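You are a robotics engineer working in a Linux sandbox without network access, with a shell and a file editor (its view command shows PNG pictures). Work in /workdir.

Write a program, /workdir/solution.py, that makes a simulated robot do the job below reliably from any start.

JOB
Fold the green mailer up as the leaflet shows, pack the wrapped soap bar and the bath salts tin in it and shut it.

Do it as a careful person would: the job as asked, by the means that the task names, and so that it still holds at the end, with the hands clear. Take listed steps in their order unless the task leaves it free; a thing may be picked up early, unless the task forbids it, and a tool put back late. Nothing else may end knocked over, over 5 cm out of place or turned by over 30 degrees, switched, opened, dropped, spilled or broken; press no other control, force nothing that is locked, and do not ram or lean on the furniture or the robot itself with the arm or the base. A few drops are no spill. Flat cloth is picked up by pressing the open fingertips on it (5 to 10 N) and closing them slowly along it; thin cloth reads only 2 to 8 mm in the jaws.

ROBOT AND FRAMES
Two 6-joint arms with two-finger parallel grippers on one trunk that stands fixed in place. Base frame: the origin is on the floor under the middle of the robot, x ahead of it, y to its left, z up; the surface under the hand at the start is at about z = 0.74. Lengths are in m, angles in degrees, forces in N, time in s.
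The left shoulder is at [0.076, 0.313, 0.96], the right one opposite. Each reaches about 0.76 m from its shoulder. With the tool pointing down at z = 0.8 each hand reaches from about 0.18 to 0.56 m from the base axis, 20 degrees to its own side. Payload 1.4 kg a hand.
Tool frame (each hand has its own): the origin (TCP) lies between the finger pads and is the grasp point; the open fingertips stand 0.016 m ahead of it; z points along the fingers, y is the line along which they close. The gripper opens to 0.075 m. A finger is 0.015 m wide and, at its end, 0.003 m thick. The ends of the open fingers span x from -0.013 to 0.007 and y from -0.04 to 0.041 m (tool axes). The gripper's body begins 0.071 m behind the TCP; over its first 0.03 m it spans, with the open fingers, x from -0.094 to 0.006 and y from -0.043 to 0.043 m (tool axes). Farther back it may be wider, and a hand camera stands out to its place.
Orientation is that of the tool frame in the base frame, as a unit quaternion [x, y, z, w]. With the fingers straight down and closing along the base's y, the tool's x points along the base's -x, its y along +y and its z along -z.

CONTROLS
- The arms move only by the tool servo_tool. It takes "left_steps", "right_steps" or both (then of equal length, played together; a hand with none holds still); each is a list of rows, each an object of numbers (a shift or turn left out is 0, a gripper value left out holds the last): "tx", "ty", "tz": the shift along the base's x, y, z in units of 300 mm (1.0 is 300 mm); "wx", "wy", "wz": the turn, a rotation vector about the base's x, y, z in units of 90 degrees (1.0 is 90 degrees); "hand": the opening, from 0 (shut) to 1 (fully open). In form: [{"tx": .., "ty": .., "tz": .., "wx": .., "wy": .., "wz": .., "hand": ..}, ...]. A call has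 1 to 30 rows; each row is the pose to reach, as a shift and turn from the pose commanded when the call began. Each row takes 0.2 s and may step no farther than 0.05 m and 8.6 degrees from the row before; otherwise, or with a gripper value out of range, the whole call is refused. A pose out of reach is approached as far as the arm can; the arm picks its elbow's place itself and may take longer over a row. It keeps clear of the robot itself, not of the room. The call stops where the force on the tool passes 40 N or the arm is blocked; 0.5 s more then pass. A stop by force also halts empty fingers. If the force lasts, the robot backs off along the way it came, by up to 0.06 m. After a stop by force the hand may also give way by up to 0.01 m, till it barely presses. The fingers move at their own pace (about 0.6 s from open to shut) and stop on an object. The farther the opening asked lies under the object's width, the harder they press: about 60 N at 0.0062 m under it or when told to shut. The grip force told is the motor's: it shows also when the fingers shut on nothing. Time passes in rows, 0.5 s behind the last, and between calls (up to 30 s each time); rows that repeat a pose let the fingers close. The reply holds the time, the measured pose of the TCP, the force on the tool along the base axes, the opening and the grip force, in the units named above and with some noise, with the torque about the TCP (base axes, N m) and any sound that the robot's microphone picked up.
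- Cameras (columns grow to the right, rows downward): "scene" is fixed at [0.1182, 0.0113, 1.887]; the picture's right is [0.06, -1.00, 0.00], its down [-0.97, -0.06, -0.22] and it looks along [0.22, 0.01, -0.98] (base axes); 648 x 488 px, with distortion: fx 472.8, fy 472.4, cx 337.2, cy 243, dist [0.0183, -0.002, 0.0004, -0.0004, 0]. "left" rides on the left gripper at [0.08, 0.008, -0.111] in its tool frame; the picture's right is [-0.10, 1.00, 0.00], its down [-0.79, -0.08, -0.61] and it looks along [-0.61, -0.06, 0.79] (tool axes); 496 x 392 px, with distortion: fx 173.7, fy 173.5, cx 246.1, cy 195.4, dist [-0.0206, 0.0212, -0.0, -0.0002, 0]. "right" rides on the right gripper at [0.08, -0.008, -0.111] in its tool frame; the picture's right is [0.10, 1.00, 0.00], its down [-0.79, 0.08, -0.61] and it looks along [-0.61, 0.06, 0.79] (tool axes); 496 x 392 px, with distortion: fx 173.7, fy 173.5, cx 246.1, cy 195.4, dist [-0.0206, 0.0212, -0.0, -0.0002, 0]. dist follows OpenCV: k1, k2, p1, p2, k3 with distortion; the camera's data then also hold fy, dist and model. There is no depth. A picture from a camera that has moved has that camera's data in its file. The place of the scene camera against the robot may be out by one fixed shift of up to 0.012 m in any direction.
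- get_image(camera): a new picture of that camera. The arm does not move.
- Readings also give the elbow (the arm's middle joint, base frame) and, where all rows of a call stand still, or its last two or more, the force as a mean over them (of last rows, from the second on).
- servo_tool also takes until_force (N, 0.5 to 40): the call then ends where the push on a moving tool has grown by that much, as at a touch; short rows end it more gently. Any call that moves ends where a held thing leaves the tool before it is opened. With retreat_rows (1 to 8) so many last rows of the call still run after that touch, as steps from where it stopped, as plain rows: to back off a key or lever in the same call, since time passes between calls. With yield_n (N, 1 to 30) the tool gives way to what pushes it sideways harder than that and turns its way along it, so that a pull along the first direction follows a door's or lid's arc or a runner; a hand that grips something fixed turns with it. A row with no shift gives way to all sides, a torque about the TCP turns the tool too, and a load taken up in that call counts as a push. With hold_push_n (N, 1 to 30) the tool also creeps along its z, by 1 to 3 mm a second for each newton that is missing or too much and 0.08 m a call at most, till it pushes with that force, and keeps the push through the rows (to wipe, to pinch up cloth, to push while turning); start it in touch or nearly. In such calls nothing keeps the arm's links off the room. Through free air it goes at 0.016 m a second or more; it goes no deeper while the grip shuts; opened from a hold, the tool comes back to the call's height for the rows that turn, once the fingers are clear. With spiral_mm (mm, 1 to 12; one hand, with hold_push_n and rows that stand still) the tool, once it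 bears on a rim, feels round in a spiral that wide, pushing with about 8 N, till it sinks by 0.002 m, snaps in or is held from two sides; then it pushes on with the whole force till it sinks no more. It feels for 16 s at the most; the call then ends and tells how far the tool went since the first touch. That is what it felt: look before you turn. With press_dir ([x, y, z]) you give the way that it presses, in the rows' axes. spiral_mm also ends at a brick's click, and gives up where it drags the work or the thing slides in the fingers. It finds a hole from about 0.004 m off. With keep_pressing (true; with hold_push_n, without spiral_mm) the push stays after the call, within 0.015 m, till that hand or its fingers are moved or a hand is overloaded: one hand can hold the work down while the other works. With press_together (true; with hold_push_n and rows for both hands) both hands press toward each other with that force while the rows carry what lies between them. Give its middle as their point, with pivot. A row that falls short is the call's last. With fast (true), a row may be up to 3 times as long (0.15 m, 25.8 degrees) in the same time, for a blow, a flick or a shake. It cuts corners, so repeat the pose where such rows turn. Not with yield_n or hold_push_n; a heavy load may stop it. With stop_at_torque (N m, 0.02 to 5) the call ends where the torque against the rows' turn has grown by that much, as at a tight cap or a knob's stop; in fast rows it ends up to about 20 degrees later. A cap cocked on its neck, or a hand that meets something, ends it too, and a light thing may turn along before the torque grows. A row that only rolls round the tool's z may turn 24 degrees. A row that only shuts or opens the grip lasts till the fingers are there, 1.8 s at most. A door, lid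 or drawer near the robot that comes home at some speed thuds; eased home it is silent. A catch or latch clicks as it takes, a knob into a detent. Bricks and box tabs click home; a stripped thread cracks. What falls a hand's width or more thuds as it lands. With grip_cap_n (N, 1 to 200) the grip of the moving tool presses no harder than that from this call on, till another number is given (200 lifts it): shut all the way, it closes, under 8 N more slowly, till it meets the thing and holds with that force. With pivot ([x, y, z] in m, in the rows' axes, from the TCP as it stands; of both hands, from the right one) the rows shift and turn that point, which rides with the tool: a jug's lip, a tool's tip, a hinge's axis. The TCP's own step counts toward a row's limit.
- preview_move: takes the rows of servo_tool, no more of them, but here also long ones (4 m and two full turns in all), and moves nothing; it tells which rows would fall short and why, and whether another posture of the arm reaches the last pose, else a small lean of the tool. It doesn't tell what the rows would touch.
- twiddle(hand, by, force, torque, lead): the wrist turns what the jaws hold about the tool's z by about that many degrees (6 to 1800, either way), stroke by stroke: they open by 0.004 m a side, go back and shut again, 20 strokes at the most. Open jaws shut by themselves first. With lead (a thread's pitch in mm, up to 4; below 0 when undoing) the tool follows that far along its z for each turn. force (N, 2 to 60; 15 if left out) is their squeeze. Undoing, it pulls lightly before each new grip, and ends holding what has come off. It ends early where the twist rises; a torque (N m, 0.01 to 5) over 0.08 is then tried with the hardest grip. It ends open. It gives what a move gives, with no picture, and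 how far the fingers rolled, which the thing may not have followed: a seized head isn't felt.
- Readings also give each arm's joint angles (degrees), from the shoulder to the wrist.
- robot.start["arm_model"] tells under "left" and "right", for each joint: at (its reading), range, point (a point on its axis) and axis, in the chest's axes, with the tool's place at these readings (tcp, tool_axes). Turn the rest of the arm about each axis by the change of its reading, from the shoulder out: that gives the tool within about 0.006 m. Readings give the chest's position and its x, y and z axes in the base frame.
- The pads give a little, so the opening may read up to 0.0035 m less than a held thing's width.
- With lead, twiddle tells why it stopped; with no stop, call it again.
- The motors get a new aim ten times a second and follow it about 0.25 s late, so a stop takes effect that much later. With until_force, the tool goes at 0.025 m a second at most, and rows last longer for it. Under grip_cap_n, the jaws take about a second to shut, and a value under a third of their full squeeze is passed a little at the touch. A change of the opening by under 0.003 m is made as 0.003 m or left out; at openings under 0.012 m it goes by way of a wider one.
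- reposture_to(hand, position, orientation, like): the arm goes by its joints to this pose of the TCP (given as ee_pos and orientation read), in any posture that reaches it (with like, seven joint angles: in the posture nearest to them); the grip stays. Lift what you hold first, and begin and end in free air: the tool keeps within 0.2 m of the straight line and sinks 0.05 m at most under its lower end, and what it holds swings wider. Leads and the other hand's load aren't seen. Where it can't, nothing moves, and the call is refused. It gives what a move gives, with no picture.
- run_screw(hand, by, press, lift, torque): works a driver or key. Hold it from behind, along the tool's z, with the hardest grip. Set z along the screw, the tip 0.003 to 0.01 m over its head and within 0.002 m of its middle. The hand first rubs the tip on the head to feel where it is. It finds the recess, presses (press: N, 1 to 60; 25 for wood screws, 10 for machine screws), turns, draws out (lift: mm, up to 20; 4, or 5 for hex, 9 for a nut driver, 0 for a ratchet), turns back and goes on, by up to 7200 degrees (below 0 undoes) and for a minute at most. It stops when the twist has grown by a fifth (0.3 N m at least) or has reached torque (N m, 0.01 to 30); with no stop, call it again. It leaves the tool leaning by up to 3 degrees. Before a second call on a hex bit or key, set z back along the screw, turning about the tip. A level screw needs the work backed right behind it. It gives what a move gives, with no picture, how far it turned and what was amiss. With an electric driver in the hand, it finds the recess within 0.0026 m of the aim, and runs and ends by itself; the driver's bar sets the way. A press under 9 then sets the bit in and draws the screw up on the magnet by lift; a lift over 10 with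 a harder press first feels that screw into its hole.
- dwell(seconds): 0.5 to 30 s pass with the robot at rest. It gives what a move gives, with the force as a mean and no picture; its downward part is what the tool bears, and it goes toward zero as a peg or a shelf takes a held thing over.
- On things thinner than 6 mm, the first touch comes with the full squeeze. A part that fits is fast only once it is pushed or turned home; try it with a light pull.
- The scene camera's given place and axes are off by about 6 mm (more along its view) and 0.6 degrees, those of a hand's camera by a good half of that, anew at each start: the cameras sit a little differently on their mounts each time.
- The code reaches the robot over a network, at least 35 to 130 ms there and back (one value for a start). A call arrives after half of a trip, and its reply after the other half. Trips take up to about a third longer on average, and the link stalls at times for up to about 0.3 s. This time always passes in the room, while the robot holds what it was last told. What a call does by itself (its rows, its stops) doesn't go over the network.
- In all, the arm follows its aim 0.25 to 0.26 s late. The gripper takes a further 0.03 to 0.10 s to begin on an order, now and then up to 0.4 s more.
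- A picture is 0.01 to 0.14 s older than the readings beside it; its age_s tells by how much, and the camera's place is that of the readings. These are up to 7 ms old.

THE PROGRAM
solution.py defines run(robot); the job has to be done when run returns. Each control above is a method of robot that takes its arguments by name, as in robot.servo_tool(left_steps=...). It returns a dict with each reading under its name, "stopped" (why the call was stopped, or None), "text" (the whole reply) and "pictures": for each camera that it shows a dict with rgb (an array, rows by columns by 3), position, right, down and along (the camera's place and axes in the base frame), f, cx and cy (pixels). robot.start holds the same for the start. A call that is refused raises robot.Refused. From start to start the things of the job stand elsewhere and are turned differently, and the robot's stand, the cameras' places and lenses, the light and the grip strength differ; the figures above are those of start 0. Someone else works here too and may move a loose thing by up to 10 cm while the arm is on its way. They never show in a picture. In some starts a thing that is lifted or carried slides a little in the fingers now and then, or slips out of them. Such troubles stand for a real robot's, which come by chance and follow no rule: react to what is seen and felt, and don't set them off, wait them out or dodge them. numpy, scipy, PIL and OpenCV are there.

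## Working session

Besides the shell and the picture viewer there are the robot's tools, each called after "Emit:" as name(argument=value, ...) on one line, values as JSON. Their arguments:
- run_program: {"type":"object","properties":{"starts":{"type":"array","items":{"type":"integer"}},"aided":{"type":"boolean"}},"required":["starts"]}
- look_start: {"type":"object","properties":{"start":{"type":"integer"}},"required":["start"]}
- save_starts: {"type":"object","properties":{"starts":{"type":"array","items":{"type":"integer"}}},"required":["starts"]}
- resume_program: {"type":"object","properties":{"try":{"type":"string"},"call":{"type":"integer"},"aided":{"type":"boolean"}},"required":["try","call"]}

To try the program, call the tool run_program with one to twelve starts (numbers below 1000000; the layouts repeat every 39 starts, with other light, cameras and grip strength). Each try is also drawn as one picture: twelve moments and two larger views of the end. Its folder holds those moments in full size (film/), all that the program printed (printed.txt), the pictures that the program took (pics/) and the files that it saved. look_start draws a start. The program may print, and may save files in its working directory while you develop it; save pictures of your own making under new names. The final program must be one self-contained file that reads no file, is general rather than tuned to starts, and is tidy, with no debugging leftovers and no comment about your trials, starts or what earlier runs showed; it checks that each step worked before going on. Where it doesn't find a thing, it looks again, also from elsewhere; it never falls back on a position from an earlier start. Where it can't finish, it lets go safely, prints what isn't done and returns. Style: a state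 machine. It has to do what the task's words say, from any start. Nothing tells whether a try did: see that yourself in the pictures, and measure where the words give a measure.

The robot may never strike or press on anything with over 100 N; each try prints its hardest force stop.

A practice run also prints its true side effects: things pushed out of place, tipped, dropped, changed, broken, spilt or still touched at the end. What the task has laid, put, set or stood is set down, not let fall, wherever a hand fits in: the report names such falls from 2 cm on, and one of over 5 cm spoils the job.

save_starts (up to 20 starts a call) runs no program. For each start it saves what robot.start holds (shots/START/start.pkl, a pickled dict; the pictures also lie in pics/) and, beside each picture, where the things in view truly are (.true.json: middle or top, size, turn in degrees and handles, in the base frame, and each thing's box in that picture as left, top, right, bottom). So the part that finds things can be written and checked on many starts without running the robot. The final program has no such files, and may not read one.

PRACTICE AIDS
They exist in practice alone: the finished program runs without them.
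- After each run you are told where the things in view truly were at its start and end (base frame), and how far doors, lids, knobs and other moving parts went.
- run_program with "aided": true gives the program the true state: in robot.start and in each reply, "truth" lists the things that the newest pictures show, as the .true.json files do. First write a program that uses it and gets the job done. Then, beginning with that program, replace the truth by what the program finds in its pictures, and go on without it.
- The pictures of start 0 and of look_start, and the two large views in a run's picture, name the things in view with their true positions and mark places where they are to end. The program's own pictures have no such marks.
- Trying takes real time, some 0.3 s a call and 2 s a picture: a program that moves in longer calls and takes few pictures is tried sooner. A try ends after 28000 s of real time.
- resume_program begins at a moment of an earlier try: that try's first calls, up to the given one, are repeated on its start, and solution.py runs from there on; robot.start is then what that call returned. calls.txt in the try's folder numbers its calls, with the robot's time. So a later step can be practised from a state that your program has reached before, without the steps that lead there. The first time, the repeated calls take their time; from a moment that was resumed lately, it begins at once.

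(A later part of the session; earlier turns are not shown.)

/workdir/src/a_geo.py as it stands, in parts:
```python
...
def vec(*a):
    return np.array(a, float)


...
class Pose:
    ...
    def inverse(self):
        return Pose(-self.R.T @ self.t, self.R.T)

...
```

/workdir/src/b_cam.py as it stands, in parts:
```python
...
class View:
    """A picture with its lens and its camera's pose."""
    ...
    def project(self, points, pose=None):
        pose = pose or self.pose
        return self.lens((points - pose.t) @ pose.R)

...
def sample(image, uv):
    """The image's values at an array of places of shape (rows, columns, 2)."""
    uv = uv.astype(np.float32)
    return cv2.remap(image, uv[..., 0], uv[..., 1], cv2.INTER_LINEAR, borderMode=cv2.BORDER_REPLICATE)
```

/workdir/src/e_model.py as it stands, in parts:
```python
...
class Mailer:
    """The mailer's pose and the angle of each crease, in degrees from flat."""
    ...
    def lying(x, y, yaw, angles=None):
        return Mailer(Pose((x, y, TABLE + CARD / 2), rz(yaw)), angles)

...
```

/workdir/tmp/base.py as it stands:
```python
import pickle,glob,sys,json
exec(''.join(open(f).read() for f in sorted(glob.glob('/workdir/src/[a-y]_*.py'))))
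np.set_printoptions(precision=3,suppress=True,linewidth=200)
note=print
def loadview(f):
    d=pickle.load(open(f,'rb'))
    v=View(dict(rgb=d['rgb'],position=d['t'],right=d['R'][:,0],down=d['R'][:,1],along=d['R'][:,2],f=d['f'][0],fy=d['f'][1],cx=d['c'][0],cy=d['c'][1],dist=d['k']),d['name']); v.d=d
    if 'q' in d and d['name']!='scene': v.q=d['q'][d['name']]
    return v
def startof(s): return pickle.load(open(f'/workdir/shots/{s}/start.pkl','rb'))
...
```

Emit:
run_program(starts=[1,5,7,13,14,19,26,37], aided=true)

```text
start 1: the program ran to its end; ended at 47 s after 38 calls; force stops 0; side effects: none; picture: runs/086_start1/film.png
truly, at the start (base frame, m): green mailer middle [0.448, -0.08, 0.741], turned -72.0 degrees; wrapped soap bar middle [0.537, 0.22, 0.749], turned 6.0 degrees; green mailer inside top [0.452, -0.079, 0.742], turned -72.0 degrees; bath salts tin middle [0.666, -0.229, 0.749], turned 61.0 degrees; green mailer right front ear middle [0.401, -0.214, 0.741], turned to -0.0 degrees (shut 90.0, open 0.0); green mailer front wall middle [0.366, -0.106, 0.741], turned to 0.0 degrees (shut 90.0, open 0.0); green mailer right outer wall middle [0.485, -0.196, 0.741], turned to -0.0 degrees (shut 90.0, open 0.0); green mailer right wall top middle [0.495, -0.228, 0.741], turned to 0.0 degrees (shut 90.0, open 0.0); green mailer right inner wall middle [0.505, -0.259, 0.741], turned to 0.0 degrees (shut 90.0, open 0.0); green mailer left front ear middle [0.333, 0.002, 0.741], turned to -0.0 degrees (shut 90.0, open 0.0); green mailer right back ear middle [0.564, -0.162, 0.741], turned to 0.0 degrees (shut 90.0, open 0.0); green mailer back wall middle [0.531, -0.053, 0.741], turned to -0.0 degrees (shut 90.0, open 0.0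); green mailer left outer wall middle [0.411, 0.036, 0.741], turned to -0.0 degrees (shut 90.0, open 0.0); green mailer left wall top middle [0.401, 0.068, 0.741], turned to 0.0 degrees (shut 90.0, open 0.0); green mailer left back ear middle [0.495, 0.054, 0.741], turned to 0.0 degrees (shut 90.0, open 0.0); green mailer left inner wall middle [0.391, 0.099, 0.741], turned to 0.0 degrees (shut 90.0, open 0.0)
truly, at the end (base frame, m): green mailer middle [0.448, -0.08, 0.741], turned -72.0 degrees; wrapped soap bar middle [0.537, 0.22, 0.749], turned 6.0 degrees; green mailer inside top [0.452, -0.079, 0.742], turned -72.0 degrees; bath salts tin middle [0.666, -0.229, 0.749], turned 61.0 degrees; green mailer right front ear middle [0.401, -0.214, 0.741], turned to -0.0 degrees (shut 90.0, open 0.0); green mailer right inner wall middle [0.505, -0.259, 0.741], turned to 0.0 degrees (shut 90.0, open 0.0); green mailer right wall top middle [0.495, -0.228, 0.741], turned to 0.0 degrees (shut 90.0, open 0.0); green mailer right outer wall middle [0.485, -0.196, 0.741], turned to -0.0 degrees (shut 90.0, open 0.0); green mailer front wall middle [0.366, -0.106, 0.741], turned to 0.0 degrees (shut 90.0, open 0.0); green mailer left inner wall middle [0.391, 0.099, 0.741], turned to 0.0 degrees (shut 90.0, open 0.0); green mailer left wall top middle [0.401, 0.068, 0.741], turned to 0.0 degrees (shut 90.0, open 0.0); green mailer left outer wall middle [0.411, 0.036, 0.741], turned to -0.0 degrees (shut 90.0, open 0.0); green mailer right back ear middle [0.564, -0.162, 0.741], turned to 0.0 degrees (shut 90.0, open 0.0); green mailer left front ear middle [0.333, 0.002, 0.741], turned to -0.0 degrees (shut 90.0, open 0.0); green mailer left back ear middle [0.495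, 0.054, 0.741], turned to 0.0 degrees (shut 90.0, open 0.0)
truly, parts that move: green mailer right front ear turns from 90 (shut) to 0 (open) degrees: -0 at the start, -0 to -0 on the way, -0 at the end; green mailer front wall turns from 90 (shut) to 0 (open) degrees: 0 at the start, 0 to 0 on the way, 0 at the end; green mailer right outer wall turns from 90 (shut) to 0 (open) degrees: -0 at the start, -0 to -0 on the way, -0 at the end; green mailer right wall top turns from 90 (shut) to 0 (open) degrees: 0 at the start, 0 to 0 on the way, 0 at the end; green mailer right inner wall turns from 90 (shut) to 0 (open) degrees: 0 at the start, 0 to 0 on the way, 0 at the end; green mailer left front ear turns from 90 (shut) to 0 (open) degrees: -0 at the start, -0 to -0 on the way, -0 at the end; green mailer right back ear turns from 90 (shut) to 0 (open) degrees: 0 at the start, 0 to 0 on the way, 0 at the end; green mailer back wall turns from 90 (shut) to 0 (open) degrees: -0 at the start, -0 to -0 on the way, -0 at the end

start 5: the program ran to its end; ended at 48 s after 38 calls; force stops 0; side effects: none; picture: runs/086_start5/film.png
truly, at the start (base frame, m): green mailer middle [0.339, 0.135, 0.741], turned -120.0 degrees; wrapped soap bar middle [0.478, 0.261, 0.751], turned 83.0 degrees; green mailer inside top [0.343, 0.133, 0.742], turned -120.0 degrees; bath salts tin middle [0.578, -0.073, 0.749], turned -6.0 degrees; green mailer left front ear middle [0.321, 0.276, 0.741], turned to -0.0 degrees (shut 90.0, open 0.0); green mailer front wall middle [0.264, 0.178, 0.741], turned to -0.0 degrees (shut 90.0, open 0.0); green mailer left outer wall middle [0.4, 0.241, 0.741], turned to -0.0 degrees (shut 90.0, open 0.0); green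 mailer left wall top middle [0.416, 0.27, 0.741], turned to 0.0 degrees (shut 90.0, open 0.0); green mailer left inner wall middle [0.433, 0.298, 0.741], turned to -0.0 degrees (shut 90.0, open 0.0); green mailer left back ear middle [0.47, 0.191, 0.741], turned to 0.0 degrees (shut 90.0, open 0.0); green mailer back wall middle [0.415, 0.092, 0.741], turned to 0.0 degrees (shut 90.0, open 0.0); green mailer right front ear middle [0.209, 0.079, 0.741], turned to -0.0 degrees (shut 90.0, open 0.0); green mailer right outer wall middle [0.279, 0.029, 0.741], turned to -0.0 degrees (shut 90.0, open 0.0); leaflet middle [0.626, -0.365, 0.873], turned -77.0 degrees; green mailer right wall top middle [0.262, 0.0, 0.741], turned to -0.0 degrees (shut 90.0, open 0.0); green mailer left lid wing middle [0.543, 0.14, 0.741], turned to 0.0 degrees (shut 90.0, open 0.0)
truly, at the end (base frame, m): green mailer middle [0.339, 0.135, 0.741], turned -120.0 degrees; wrapped soap bar middle [0.478, 0.261, 0.751], turned 83.0 degrees; green mailer inside top [0.343, 0.133, 0.742], turned -120.0 degrees; bath salts tin middle [0.578, -0.073, 0.749], turned -6.0 degrees; green mailer left front ear middle [0.321, 0.276, 0.741], turned to -0.0 degrees (shut 90.0, open 0.0); green mailer left wall top middle [0.416, 0.27, 0.741], turned to 0.0 degrees (shut 90.0, open 0.0); green mailer left inner wall middle [0.433, 0.298, 0.741], turned to -0.0 degrees (shut 90.0, open 0.0); green mailer left outer wall middle [0.4, 0.241, 0.741], turned to -0.0 degrees (shut 90.0, open 0.0); green mailer front wall middle [0.264, 0.178, 0.741], turned to -0.0 degrees (shut 90.0, open 0.0); green mailer left back ear middle [0.47, 0.191, 0.741], turned to 0.0 degrees (shut 90.0, open 0.0); green mailer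 right front ear middle [0.209, 0.079, 0.741], turned to -0.0 degrees (shut 90.0, open 0.0); leaflet middle [0.626, -0.365, 0.873], turned -77.0 degrees; green mailer back wall middle [0.415, 0.092, 0.741], turned to 0.0 degrees (shut 90.0, open 0.0); green mailer right outer wall middle [0.279, 0.029, 0.741], turned to -0.0 degrees (shut 90.0, open 0.0); green mailer right inner wall middle [0.246, -0.028, 0.741], turned to -0.0 degrees (shut 90.0, open 0.0); green mailer left lid wing middle [0.543, 0.14, 0.741], turned to 0.0 degrees (shut 90.0, open 0.0)
truly, parts that move: green mailer left front ear turns from 90 (shut) to 0 (open) degrees: -0 at the start, -0 to -0 on the way, -0 at the end; green mailer front wall turns from 90 (shut) to 0 (open) degrees: -0 at the start, -0 to -0 on the way, -0 at the end; green mailer left outer wall turns from 90 (shut) to 0 (open) degrees: -0 at the start, -0 to -0 on the way, -0 at the end; green mailer left wall top turns from 90 (shut) to 0 (open) degrees: 0 at the start, 0 to 0 on the way, 0 at the end; green mailer left inner wall turns from 90 (shut) to 0 (open) degrees: -0 at the start, -0 to -0 on the way, -0 at the end; green mailer left back ear turns from 90 (shut) to 0 (open) degrees: 0 at the start, 0 to 0 on the way, 0 at the end; green mailer back wall turns from 90 (shut) to 0 (open) degrees: 0 at the start, 0 to 0 on the way, 0 at the end; green mailer right front ear turns from 90 (shut) to 0 (open) degrees: -0 at the start, -0 to -0 on the way, -0 at the end

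start 7: the program ran to its end; ended at 51 s after 38 calls; force stops 0; side effects: none; picture: runs/086_start7/film.png
truly, at the start (base frame, m): green mailer middle [0.335, -0.051, 0.741], turned -94.0 degrees; wrapped soap bar middle [0.412, 0.268, 0.749], turned 13.0 degrees; green mailer inside top [0.339, -0.052, 0.742], turned -94.0 degrees; bath salts tin middle [0.269, -0.34, 0.749], turned 152.0 degrees; green mailer right outer wall middle [0.328, -0.173, 0.741], turned to -0.0 degrees (shut 90.0, open 0.0); green mailer left front ear middle [0.257, 0.067, 0.741], turned to -0.0 degrees (shut 90.0, open 0.0); green mailer right front ear middle [0.243, -0.159, 0.741], turned to -0.0 degrees (shut 90.0, open 0.0); green mailer right wall top middle [0.326, -0.206, 0.741], turned to 0.0 degrees (shut 90.0, open 0.0); green mailer right inner wall middle [0.324, -0.239, 0.741], turned to 0.0 degrees (shut 90.0, open 0.0); green mailer left wall top middle [0.345, 0.104, 0.741], turned to 0.0 degrees (shut 90.0, open 0.0); green mailer left outer wall middle [0.343, 0.07, 0.741], turned to -0.0 degrees (shut 90.0, open 0.0); green mailer front wall middle [0.249, -0.046, 0.741], turned to 0.0 degrees (shut 90.0, open 0.0); green mailer left inner wall middle [0.347, 0.136, 0.741], turned to 0.0 degrees (shut 90.0, open 0.0); green mailer right back ear middle [0.414, -0.17, 0.741], turned to 0.0 degrees (shut 90.0, open 0.0); green mailer back wall middle [0.422, -0.057, 0.741], turned to -0.0 degrees (shut 90.0, open 0.0); green mailer left back ear middle [0.428, 0.056, 0.741], turned to 0.0 degrees (shut 90.0, open 0.0)
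truly, at the end (base frame, m): green mailer middle [0.335, -0.051, 0.741], turned -94.0 degrees; wrapped soap bar middle [0.412, 0.268, 0.749], turned 13.0 degrees; green mailer inside top [0.339, -0.052, 0.742], turned -94.0 degrees; bath salts tin middle [0.269, -0.34, 0.749], turned 152.0 degrees; green mailer right inner wall middle [0.324, -0.239, 0.741], turned to 0.0 degrees (shut 90.0, open 0.0); green mailer right wall top middle [0.326, -0.206, 0.741], turned to 0.0 degrees (shut 90.0, open 0.0); green mailer right outer wall middle [0.328, -0.173, 0.741], turned to -0.0 degrees (shut 90.0, open 0.0); green mailer right front ear middle [0.243, -0.159, 0.741], turned to -0.0 degrees (shut 90.0, open 0.0); green mailer left inner wall middle [0.347, 0.136, 0.741], turned to 0.0 degrees (shut 90.0, open 0.0); green mailer right back ear middle [0.414, -0.17, 0.741], turned to 0.0 degrees (shut 90.0, open 0.0); leaflet middle [0.596, -0.407, 0.873], turned -103.0 degrees; green mailer left wall top middle [0.345, 0.104, 0.741], turned to 0.0 degrees (shut 90.0, open 0.0); green mailer left front ear middle [0.257, 0.067, 0.741], turned to -0.0 degrees (shut 90.0, open 0.0); green mailer left outer wall middle [0.343, 0.07, 0.741], turned to -0.0 degrees (shut 90.0, open 0.0); green mailer right lid wing middle [0.503, -0.168, 0.741], turned to 0.0 degrees (shut 90.0, open 0.0); green mailer front wall middle [0.249, -0.046, 0.741], turned to 0.0 degrees (shut 90.0, open 0.0)
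truly, parts that move: green mailer right outer wall turns from 90 (shut) to 0 (open) degrees: -0 at the start, -0 to -0 on the way, -0 at the end; green mailer left front ear turns from 90 (shut) to 0 (open) degrees: -0 at the start, -0 to -0 on the way, -0 at the end; green mailer right front ear turns from 90 (shut) to 0 (open) degrees: -0 at the start, -0 to -0 on the way, -0 at the end; green mailer right wall top turns from 90 (shut) to 0 (open) degrees: 0 at the start, 0 to 0 on the way, 0 at the end; green mailer right inner wall turns from 90 (shut) to 0 (open) degrees: 0 at the start, 0 to 0 on the way, 0 at the end; green mailer left wall top turns from 90 (shut) to 0 (open) degrees: 0 at the start, 0 to 0 on the way, 0 at the end; green mailer left outer wall turns from 90 (shut) to 0 (open) degrees: -0 at the start, -0 to -0 on the way, -0 at the end; green mailer front wall turns from 90 (shut) to 0 (open) degrees: 0 at the start, 0 to 0 on the way, 0 at the end

start 13: the program ran to its end; ended at 48 s after 38 calls; force stops 0; side effects: none; picture: runs/086_start13/film.png
truly, at the start (base frame, m): green mailer middle [0.477, -0.067, 0.741], turned -56.0 degrees; wrapped soap bar middle [0.738, 0.087, 0.75], turned -159.0 degrees; green mailer inside top [0.481, -0.065, 0.742], turned -56.0 degrees; bath salts tin middle [0.581, -0.357, 0.749], turned 149.0 degrees; green mailer left inner wall middle [0.372, 0.089, 0.741], turned to -0.0 degrees (shut 90.0, open 0.0); green mailer right front ear middle [0.47, -0.209, 0.741], turned to -0.0 degrees (shut 90.0, open 0.0)
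truly, at the end (base frame, m): green mailer middle [0.477, -0.067, 0.741], turned -56.0 degrees; wrapped soap bar middle [0.738, 0.087, 0.75], turned -159.0 degrees; green mailer inside top [0.481, -0.065, 0.742], turned -56.0 degrees; bath salts tin middle [0.581, -0.357, 0.749], turned 149.0 degrees; green mailer right front ear middle [0.47, -0.209, 0.741], turned to -0.0 degrees (shut 90.0, open 0.0); green mailer front wall middle [0.406, -0.116, 0.741], turned to 0.0 degrees (shut 90.0, open 0.0); green mailer left inner wall middle [0.372, 0.089, 0.741], turned to -0.0 degrees (shut 90.0, open 0.0); green mailer left wall top middle [0.39, 0.061, 0.741], turned to -0.0 degrees (shut 90.0, open 0.0); green mailer right outer wall middle [0.546, -0.168, 0.741], turned to 0.0 degrees (shut 90.0, open 0.0); green mailer right wall top middle [0.564, -0.196, 0.741], turned to 0.0 degrees (shut 90.0, open 0.0); green mailer right inner wall middle [0.583, -0.223, 0.741], turned to 0.0 degrees (shut 90.0, open 0.0); green mailer left front ear middle [0.343, -0.021, 0.741], turned to -0.0 degrees (shut 90.0, open 0.0); green mailer left outer wall middle [0.409, 0.034, 0.741], turned to -0.0 degrees (shut 90.0, open 0.0); green mailer left back ear middle [0.485, 0.074, 0.741], turned to 0.0 degrees (shut 90.0, open 0.0); green mailer left lid wing middle [0.562, 0.118, 0.741], turned to 0.0 degrees (shut 90.0, open 0.0)
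truly, parts that move: green mailer left inner wall turns from 90 (shut) to 0 (open) degrees: -0 at the start, -0 to -0 on the way, -0 at the end; green mailer right front ear turns from 90 (shut) to 0 (open) degrees: -0 at the start, -0 to -0 on the way, -0 at the end; green mailer front wall turns from 90 (shut) to 0 (open) degrees: 0 at the start, 0 to 0 on the way, 0 at the end; green mailer left wall top turns from 90 (shut) to 0 (open) degrees: -0 at the start, -0 to -0 on the way, -0 at the end; green mailer right outer wall turns from 90 (shut) to 0 (open) degrees: 0 at the start, 0 to 0 on the way, 0 at the end; green mailer right wall top turns from 90 (shut) to 0 (open) degrees: 0 at the start, 0 to 0 on the way, 0 at the end; green mailer right inner wall turns from 90 (shut) to 0 (open) degrees: 0 at the start, 0 to 0 on the way, 0 at the end; green mailer left front ear turns from 90 (shut) to 0 (open) degrees: -0 at the start, -0 to -0 on the way, -0 at the end

start 14: the program ran to its end; ended at 50 s after 38 calls; force stops 0; side effects: none; picture: runs/086_start14/film.png
truly, at the start (base frame, m): green mailer middle [0.315, 0.108, 0.741], turned -91.0 degrees; wrapped soap bar middle [0.588, 0.313, 0.749], turned 159.0 degrees; green mailer inside top [0.319, 0.108, 0.742], turned -91.0 degrees; bath salts tin middle [0.5, -0.159, 0.749], turned 137.0 degrees; green mailer left inner wall middle [0.318, 0.297, 0.741], turned to 0.0 degrees (shut 90.0, open 0.0); green mailer left wall top middle [0.318, 0.264, 0.741], turned to 0.0 degrees (shut 90.0, open 0.0); green mailer left outer wall middle [0.317, 0.23, 0.741], turned to -0.0 degrees (shut 90.0, open 0.0); green mailer left front ear middle [0.232, 0.223, 0.741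], turned to -0.0 degrees (shut 90.0, open 0.0); leaflet middle [0.68, -0.176, 0.873], turned -97.0 degrees; green mailer right inner wall middle [0.311, -0.08, 0.741], turned to 0.0 degrees (shut 90.0, open 0.0); green mailer left back ear middle [0.402, 0.22, 0.741], turned to 0.0 degrees (shut 90.0, open 0.0)
truly, at the end (base frame, m): green mailer middle [0.315, 0.108, 0.741], turned -91.0 degrees; wrapped soap bar middle [0.588, 0.313, 0.749], turned 159.0 degrees; green mailer inside top [0.319, 0.108, 0.742], turned -91.0 degrees; bath salts tin middle [0.5, -0.159, 0.749], turned 137.0 degrees; green mailer left inner wall middle [0.318, 0.297, 0.741], turned to 0.0 degrees (shut 90.0, open 0.0); green mailer left wall top middle [0.318, 0.264, 0.741], turned to 0.0 degrees (shut 90.0, open 0.0); green mailer left outer wall middle [0.317, 0.23, 0.741], turned to -0.0 degrees (shut 90.0, open 0.0); green mailer left front ear middle [0.232, 0.223, 0.741], turned to -0.0 degrees (shut 90.0, open 0.0); green mailer left back ear middle [0.402, 0.22, 0.741], turned to 0.0 degrees (shut 90.0, open 0.0); green mailer front wall middle [0.228, 0.11, 0.741], turned to 0.0 degrees (shut 90.0, open 0.0); green mailer left lid wing middle [0.491, 0.211, 0.741], turned to 0.0 degrees (shut 90.0, open 0.0); green mailer back wall middle [0.402, 0.107, 0.741], turned to -0.0 degrees (shut 90.0, open 0.0); green mailer right inner wall middle [0.311, -0.08, 0.741], turned to 0.0 degrees (shut 90.0, open 0.0); green mailer right wall top middle [0.312, -0.047, 0.741], turned to 0.0 degrees (shut 90.0, open 0.0); green mailer lid middle [0.488, 0.105, 0.741], turned to -0.0 degrees (shut 90.0, open 0.0); green mailer right outer wall middle [0.313, -0.013, 0.741], turned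 to -0.0 degrees (shut 90.0, open 0.0)
truly, parts that move: green mailer left inner wall turns from 90 (shut) to 0 (open) degrees: 0 at the start, 0 to 0 on the way, 0 at the end; green mailer left wall top turns from 90 (shut) to 0 (open) degrees: 0 at the start, 0 to 0 on the way, 0 at the end; green mailer left outer wall turns from 90 (shut) to 0 (open) degrees: -0 at the start, -0 to -0 on the way, -0 at the end; green mailer left front ear turns from 90 (shut) to 0 (open) degrees: -0 at the start, -0 to -0 on the way, -0 at the end; green mailer right inner wall turns from 90 (shut) to 0 (open) degrees: 0 at the start, 0 to 0 on the way, 0 at the end; green mailer left back ear turns from 90 (shut) to 0 (open) degrees: 0 at the start, 0 to 0 on the way, 0 at the end; green mailer front wall turns from 90 (shut) to 0 (open) degrees: 0 at the start, 0 to 0 on the way, 0 at the end; green mailer left lid wing turns from 90 (shut) to 0 (open) degrees: 0 at the start, 0 to 0 on the way, 0 at the end

start 19: the program ran to its end; ended at 50 s after 38 calls; force stops 0; side effects: none; picture: runs/086_start19/film.png
truly, at the start (base frame, m): green mailer middle [0.264, 0.1, 0.741], turned -78.0 degrees; wrapped soap bar middle [0.597, 0.202, 0.749], turned 145.0 degrees; green mailer inside top [0.268, 0.101, 0.742], turned -78.0 degrees; bath salts tin middle [0.433, -0.178, 0.749], turned 145.0 degrees; green mailer right wall top middle [0.297, -0.051, 0.741], turned to 0.0 degrees (shut 90.0, open 0.0); green mailer right outer wall middle [0.29, -0.019, 0.741], turned to -0.0 degrees (shut 90.0, open 0.0); green mailer right inner wall middle [0.304, -0.083, 0.741], turned to 0.0 degrees (shut 90.0, open 0.0); green mailer right front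 ear middle [0.205, -0.028, 0.741], turned to -0.0 degrees (shut 90.0, open 0.0); green mailer right back ear middle [0.372, 0.008, 0.741], turned to 0.0 degrees (shut 90.0, open 0.0); green mailer front wall middle [0.18, 0.082, 0.741], turned to 0.0 degrees (shut 90.0, open 0.0); green mailer back wall middle [0.349, 0.119, 0.741], turned to -0.0 degrees (shut 90.0, open 0.0); green mailer right lid wing middle [0.457, 0.034, 0.741], turned to 0.0 degrees (shut 90.0, open 0.0); green mailer lid middle [0.433, 0.137, 0.741], turned to -0.0 degrees (shut 90.0, open 0.0); green mailer left front ear middle [0.157, 0.193, 0.741], turned to -0.0 degrees (shut 90.0, open 0.0); green mailer left outer wall middle [0.238, 0.22, 0.741], turned to -0.0 degrees (shut 90.0, open 0.0); green mailer left back ear middle [0.324, 0.229, 0.741], turned to 0.0 degrees (shut 90.0, open 0.0)
truly, at the end (base frame, m): green mailer middle [0.264, 0.1, 0.741], turned -78.0 degrees; wrapped soap bar middle [0.597, 0.202, 0.749], turned 145.0 degrees; green mailer inside top [0.268, 0.101, 0.742], turned -78.0 degrees; bath salts tin middle [0.433, -0.178, 0.749], turned 145.0 degrees; green mailer left inner wall middle [0.224, 0.284, 0.741], turned to 0.0 degrees (shut 90.0, open 0.0); green mailer left wall top middle [0.231, 0.252, 0.741], turned to 0.0 degrees (shut 90.0, open 0.0); green mailer left back ear middle [0.324, 0.229, 0.741], turned to 0.0 degrees (shut 90.0, open 0.0); green mailer left outer wall middle [0.238, 0.22, 0.741], turned to -0.0 degrees (shut 90.0, open 0.0); green mailer left lid wing middle [0.412, 0.241, 0.741], turned to 0.0 degrees (shut 90.0, open 0.0); green mailer left front ear middle [0.157, 0.193, 0.741], turned to -0.0 degrees (shut 90.0, open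 0.0); green mailer back wall middle [0.349, 0.119, 0.741], turned to -0.0 degrees (shut 90.0, open 0.0); green mailer lid middle [0.433, 0.137, 0.741], turned to -0.0 degrees (shut 90.0, open 0.0); green mailer right inner wall middle [0.304, -0.083, 0.741], turned to 0.0 degrees (shut 90.0, open 0.0); green mailer front wall middle [0.18, 0.082, 0.741], turned to 0.0 degrees (shut 90.0, open 0.0); green mailer right wall top middle [0.297, -0.051, 0.741], turned to 0.0 degrees (shut 90.0, open 0.0); green mailer tuck flap middle [0.514, 0.155, 0.741], turned to -0.0 degrees (shut 90.0, open 0.0)
truly, parts that move: green mailer right wall top turns from 90 (shut) to 0 (open) degrees: 0 at the start, 0 to 0 on the way, 0 at the end; green mailer right outer wall turns from 90 (shut) to 0 (open) degrees: -0 at the start, -0 to -0 on the way, -0 at the end; green mailer right inner wall turns from 90 (shut) to 0 (open) degrees: 0 at the start, 0 to 0 on the way, 0 at the end; green mailer right front ear turns from 90 (shut) to 0 (open) degrees: -0 at the start, -0 to -0 on the way, -0 at the end; green mailer right back ear turns from 90 (shut) to 0 (open) degrees: 0 at the start, 0 to 0 on the way, 0 at the end; green mailer front wall turns from 90 (shut) to 0 (open) degrees: 0 at the start, 0 to 0 on the way, 0 at the end; green mailer back wall turns from 90 (shut) to 0 (open) degrees: -0 at the start, -0 to -0 on the way, -0 at the end; green mailer right lid wing turns from 90 (shut) to 0 (open) degrees: 0 at the start, 0 to 0 on the way, 0 at the end

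start 26: the program ran to its end; ended at 49 s after 38 calls; force stops 0; side effects: none; picture: runs/086_start26/film.png
truly, at the start (base frame, m): green mailer middle [0.391, -0.011, 0.741], turned 45.0 degrees; wrapped soap bar middle [0.526, 0.312, 0.749], turned -106.0 degrees; green mailer inside top [0.388, -0.008, 0.742], turned 45.0 degrees; bath salts tin middle [0.466, -0.251, 0.749], turned 74.0 degrees; green mailer right lid wing middle [0.342, 0.187, 0.741], turned to 0.0 degrees (shut 90.0, open 0.0); green mailer tuck flap middle [0.21, 0.17, 0.741], turned to -0.0 degrees (shut 90.0, open 0.0); green mailer left inner wall middle [0.258, -0.144, 0.741], turned to 0.0 degrees (shut 90.0, open 0.0); green mailer left front ear middle [0.371, -0.151, 0.741], turned to -0.0 degrees (shut 90.0, open 0.0); green mailer left wall top middle [0.281, -0.121, 0.741], turned to 0.0 degrees (shut 90.0, open 0.0); green mailer lid middle [0.268, 0.111, 0.741], turned to -0.0 degrees (shut 90.0, open 0.0); green mailer left outer wall middle [0.305, -0.097, 0.741], turned to -0.0 degrees (shut 90.0, open 0.0); green mailer right back ear middle [0.41, 0.13, 0.741], turned to 0.0 degrees (shut 90.0, open 0.0)
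truly, at the end (base frame, m): green mailer middle [0.391, -0.011, 0.741], turned 45.0 degrees; wrapped soap bar middle [0.526, 0.312, 0.749], turned -106.0 degrees; green mailer inside top [0.388, -0.008, 0.742], turned 45.0 degrees; bath salts tin middle [0.466, -0.251, 0.749], turned 74.0 degrees; green mailer right lid wing middle [0.342, 0.187, 0.741], turned to 0.0 degrees (shut 90.0, open 0.0); green mailer tuck flap middle [0.21, 0.17, 0.741], turned to -0.0 degrees (shut 90.0, open 0.0); green mailer left inner wall middle [0.258, -0.144, 0.741], turned to 0.0 degrees (shut 90.0, open 0.0); green mailer left front ear middle [0.371, -0.151, 0.741], turned to -0.0 degrees (shut 90.0, open 0.0); green mailer left wall top middle [0.281, -0.121, 0.741], turned to 0.0 degrees (shut 90.0, open 0.0); green mailer lid middle [0.268, 0.111, 0.741], turned to -0.0 degrees (shut 90.0, open 0.0); green mailer left outer wall middle [0.305, -0.097, 0.741], turned to -0.0 degrees (shut 90.0, open 0.0); green mailer right back ear middle [0.41, 0.13, 0.741], turned to 0.0 degrees (shut 90.0, open 0.0); green mailer back wall middle [0.329, 0.051, 0.741], turned to -0.0 degrees (shut 90.0, open 0.0); green mailer left back ear middle [0.25, -0.03, 0.741], turned to 0.0 degrees (shut 90.0, open 0.0); green mailer left lid wing middle [0.193, 0.037, 0.741], turned to 0.0 degrees (shut 90.0, open 0.0); green mailer front wall middle [0.452, -0.072, 0.741], turned to 0.0 degrees (shut 90.0, open 0.0)
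truly, parts that move: green mailer right lid wing turns from 90 (shut) to 0 (open) degrees: 0 at the start, 0 to 0 on the way, 0 at the end; green mailer tuck flap turns from 90 (shut) to 0 (open) degrees: -0 at the start, -0 to -0 on the way, -0 at the end; green mailer left inner wall turns from 90 (shut) to 0 (open) degrees: 0 at the start, 0 to 0 on the way, 0 at the end; green mailer left front ear turns from 90 (shut) to 0 (open) degrees: -0 at the start, -0 to -0 on the way, -0 at the end; green mailer left wall top turns from 90 (shut) to 0 (open) degrees: 0 at the start, 0 to 0 on the way, 0 at the end; green mailer lid turns from 90 (shut) to 0 (open) degrees: -0 at the start, -0 to -0 on the way, -0 at the end; green mailer left outer wall turns from 90 (shut) to 0 (open) degrees: -0 at the start, -0 to -0 on the way, -0 at the end; green mailer right back ear turns from 90 (shut) to 0 (open) degrees: 0 at the start, 0 to 0 on the way, 0 at the end

start 37: the program ran to its end; ended at 49 s after 38 calls; force stops 0; side effects: none; picture: runs/086_start37/film.png
truly, at the start (base frame, m): green mailer middle [0.328, 0.162, 0.741], turned -67.0 degrees; wrapped soap bar middle [0.417, 0.331, 0.751], turned 1.0 degrees; green mailer inside top [0.331, 0.164, 0.742], turned -67.0 degrees; bath salts tin middle [0.39, -0.189, 0.749], turned -39.0 degrees; green mailer right front ear middle [0.294, 0.024, 0.741], turned to -0.0 degrees (shut 90.0, open 0.0); green mailer left outer wall middle [0.28, 0.274, 0.741], turned to 0.0 degrees (shut 90.0, open 0.0); green mailer left back ear middle [0.362, 0.3, 0.741], turned to -0.0 degrees (shut 90.0, open 0.0); green mailer left wall top middle [0.266, 0.305, 0.741], turned to -0.0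 degrees (shut 90.0, open 0.0); green mailer left inner wall middle [0.254, 0.335, 0.741], turned to -0.0 degrees (shut 90.0, open 0.0); green mailer right wall top middle [0.389, 0.019, 0.741], turned to -0.0 degrees (shut 90.0, open 0.0); green mailer right outer wall middle [0.376, 0.05, 0.741], turned to -0.0 degrees (shut 90.0, open 0.0); green mailer right inner wall middle [0.402, -0.011, 0.741], turned to -0.0 degrees (shut 90.0, open 0.0); green mailer left front ear middle [0.205, 0.232, 0.741], turned to -0.0 degrees (shut 90.0, open 0.0); green mailer left lid wing middle [0.446, 0.328, 0.741], turned to -0.0 degrees (shut 90.0, open 0.0); green mailer front wall middle [0.248, 0.128, 0.741], turned to 0.0 degrees (shut 90.0, open 0.0); green mailer back wall middle [0.408, 0.196, 0.741], turned to -0.0 degrees (shut 90.0, open 0.0)
truly, at the end (base frame, m): green mailer middle [0.328, 0.162, 0.741], turned -67.0 degrees; wrapped soap bar middle [0.417, 0.331, 0.751], turned 1.0 degrees; green mailer inside top [0.331, 0.164, 0.742], turned -67.0 degrees; bath salts tin middle [0.39, -0.189, 0.749], turned -39.0 degrees; green mailer left inner wall middle [0.254, 0.335, 0.741], turned to -0.0 degrees (shut 90.0, open 0.0); green mailer left wall top middle [0.266, 0.305, 0.741], turned to -0.0 degrees (shut 90.0, open 0.0); green mailer left outer wall middle [0.28, 0.274, 0.741], turned to 0.0 degrees (shut 90.0, open 0.0); green mailer left back ear middle [0.362, 0.3, 0.741], turned to -0.0 degrees (shut 90.0, open 0.0); green mailer left front ear middle [0.205, 0.232, 0.741], turned to -0.0 degrees (shut 90.0, open 0.0); green mailer left lid wing middle [0.446, 0.328, 0.741], turned to -0.0 degrees (shut 90.0, open 0.0); green mailer back wall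 middle [0.408, 0.196, 0.741], turned to -0.0 degrees (shut 90.0, open 0.0); green mailer front wall middle [0.248, 0.128, 0.741], turned to 0.0 degrees (shut 90.0, open 0.0); green mailer lid middle [0.487, 0.23, 0.741], turned to 0.0 degrees (shut 90.0, open 0.0); leaflet middle [0.611, -0.264, 0.873], turned -109.0 degrees; green mailer tuck flap middle [0.563, 0.263, 0.741], turned to -0.0 degrees (shut 90.0, open 0.0); green mailer right back ear middle [0.451, 0.092, 0.741], turned to 0.0 degrees (shut 90.0, open 0.0)
truly, parts that move: green mailer right front ear turns from 90 (shut) to 0 (open) degrees: -0 at the start, -0 to -0 on the way, -0 at the end; green mailer left outer wall turns from 90 (shut) to 0 (open) degrees: 0 at the start, 0 to 0 on the way, 0 at the end; green mailer left back ear turns from 90 (shut) to 0 (open) degrees: -0 at the start, -0 to -0 on the way, -0 at the end; green mailer left wall top turns from 90 (shut) to 0 (open) degrees: -0 at the start, -0 to -0 on the way, -0 at the end; green mailer left inner wall turns from 90 (shut) to 0 (open) degrees: -0 at the start, -0 to -0 on the way, -0 at the end; green mailer right wall top turns from 90 (shut) to 0 (open) degrees: -0 at the start, -0 to -0 on the way, -0 at the end; green mailer right outer wall turns from 90 (shut) to 0 (open) degrees: -0 at the start, -0 to -0 on the way, -0 at the end; green mailer right inner wall turns from 90 (shut) to 0 (open) degrees: -0 at the start, -0 to -0 on the way, -0 at the end
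```

```bash
cd /workdir; ls -d runs/* | tail -8; for d in $(ls -d runs/* | tail -8); do echo $d; grep -v '^ \|SAVED' $d/log.txt | cut -c1-150; done
```

```text
runs/086_start1
runs/086_start13
runs/086_start14
runs/086_start19
runs/086_start26
runs/086_start37
runs/086_start5
runs/086_start7
runs/086_start1
search [ 0.44  -0.08   0.741] -71.999999999928 0.7770644426345825
calibrated 12 rms 0.8191552294094813 {'left': array([-0.0005, -0.0207,  0.1496]), 'right': array([-0.0024, -0.023 ,  0.1468])} [ 0.254   0.4403  0.214
blank [ 0.4476 -0.0668  0.741 ] -70.7719362954958 scene [-0.0163 -0.0052 -0.0017  0.0126 -0.0141  0.02  ]
M [0.448, -0.08, 0.741] yaw -72.0 tilt 0 
runs/086_start13
search [ 0.455 -0.075  0.741] -55.999999999944 0.8267422318458557
calibrated 11 rms 0.6776817321066274 {'left': array([-0.0035, -0.016 ,  0.1411]), 'right': array([-0.0015, -0.0188,  0.1374])} [ 0.5703  0.2227 -0.063
blank [ 0.4721 -0.0683  0.741 ] -56.36487450997916 scene [-0.0205  0.0085 -0.0034 -0.0034 -0.0194 -0.0111]
M [0.477, -0.067, 0.741] yaw -56.0 tilt 0 
runs/086_start14
search [0.295 0.1   0.741] -87.99999999991198 0.7774133086204529
calibrated 14 rms 1.0824913582505205 {'left': array([-0.0015, -0.0156,  0.1443]), 'right': array([-0.0024, -0.0194,  0.1448])} [ 0.7312  0.2883 -0.477
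blank [0.3169 0.1086 0.741 ] -90.73578841031319 scene [-0.0168  0.0179  0.0107 -0.0091 -0.0143 -0.0023]
M [0.315, 0.108, 0.741] yaw -91.0 tilt 0 
runs/086_start19
search [0.25  0.09  0.741] -75.999999999924 0.9085888266563416
calibrated 14 rms 1.2193077640560424 {'left': array([-0.0018, -0.0196,  0.1473]), 'right': array([-0.0005, -0.0179,  0.1403])} [ 0.5712  0.4526 -0.200
blank [0.2671 0.1036 0.741 ] -77.14626794889821 scene [-0.0075  0.009  -0.0103  0.001  -0.0194  0.0039]
M [0.264, 0.1, 0.741] yaw -78.0 tilt 0 
runs/086_start26
search [ 0.38  -0.02   0.741] 43.99999999995599 0.8663029074668884
calibrated 14 rms 0.9433267366407099 {'left': array([-0.0011, -0.0171,  0.1466]), 'right': array([-0.0013, -0.0162,  0.1384])} [ 0.3741  0.3916  0.214
blank [ 0.3912 -0.0083  0.741 ] 45.22765392378034 scene [ 0.009   0.0249  0.0134 -0.012   0.0121  0.0022]
M [0.391, -0.011, 0.741] yaw 45.0 tilt 0 
runs/086_start37
search [0.325 0.16  0.741] -67.999999999932 0.8061290383338928
calibrated 13 rms 0.9969230622124283 {'left': array([ 0.0022, -0.0185,  0.1455]), 'right': array([-0.0013, -0.0194,  0.1412])} [-0.1067 -0.0051  0.230
blank [0.3218 0.1598 0.741 ] -66.68163103121618 scene [-0.0096 -0.0064 -0.0038  0.0034 -0.0026  0.0076]
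M [0.328, 0.162, 0.741] yaw -67.0 tilt 0 
runs/086_start5
search [0.315 0.135 0.741] -123.99999999987598 0.715548038482666
calibrated 11 rms 0.824226870441244 {'left': array([ 0.0021, -0.0144,  0.1498]), 'right': array([ 0.0029, -0.0194,  0.1398])} [ 0.3037  0.1725  1.003 
blank [0.3241 0.1402 0.741 ] -118.25344373461249 scene [-0.0011  0.0117  0.0194 -0.0137  0.0133  0.0315]
M [0.339, 0.135, 0.741] yaw -120.0 tilt 0 
runs/086_start7
search [ 0.3   -0.05   0.741] -91.999999999908 0.7180041670799255
calibrated 14 rms 1.123270502635575 {'left': array([-0.0029, -0.0163,  0.1376]), 'right': array([ 0.002 , -0.0155,  0.1448])} [ 1.3509 -0.0557 -0.2885
blank [ 0.3405 -0.0517  0.741 ] -93.65325045932418 scene [-0.0018  0.0126  0.0125 -0.0135 -0.0022 -0.0011]
M [0.335, -0.051, 0.741] yaw -94.0 tilt 0 
```

```bash
cd /workdir && cat >> tmp/base.py <<'E'
def mkview(d):
    v=View(dict(rgb=d['rgb'],position=d['t'],right=d['R'][:,0],down=d['R'][:,1],along=d['R'][:,2],f=d['f'][0],fy=d['f'][1],cx=d['c'][0],cy=d['c'][1],dist=d['k']),d['name']); v.d=d; return v
def survey(s):
    L=pickle.load(open(sorted(glob.glob(f'/workdir/runs/*_start{s}/survey.pkl'))[-1],'rb')); (t,yaw),T=L[-1],L[-2]
    B=Mailer.lying(t[0],t[1],yaw); m=T['green mailer']; shift=B.pose@Mailer.lying(*m['centre'][:2],m['yaw']).pose.inverse()
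    return [mkview(d) for d in L[:-2]],B,T,shift
E
cat > tmp/it1.py <<'E'
exec(open('/workdir/tmp/base.py').read())
rows=[]
for s in (1,5,7,13,14,19,26,37):
    V,B,T,sh=survey(s); row=[]
    for name in ('wrapped soap bar','bath salts tin'):
        c=sh(vec(*T[name]['centre'])); c[2]+=0.009
        X,Y=np.meshgrid(np.arange(60,-60,-1.0),np.arange(60,-60,-1.0),indexing='ij'); G=c+np.stack([X,Y,0*X],-1)/1000
        ks=(0,1,3,5) if 'soap' in name else (0,2,10,12)
        for k in ks: row.append(sample(V[k].rgb,V[k].project(G))[...,::-1])
    rows.append(np.hstack(row))
cv2.imwrite('/workdir/tmp/m.png',cv2.resize(np.vstack(rows),None,fx=1.4,fy=1.4))
E
python3 tmp/it1.py
```

```text
(no output)
```

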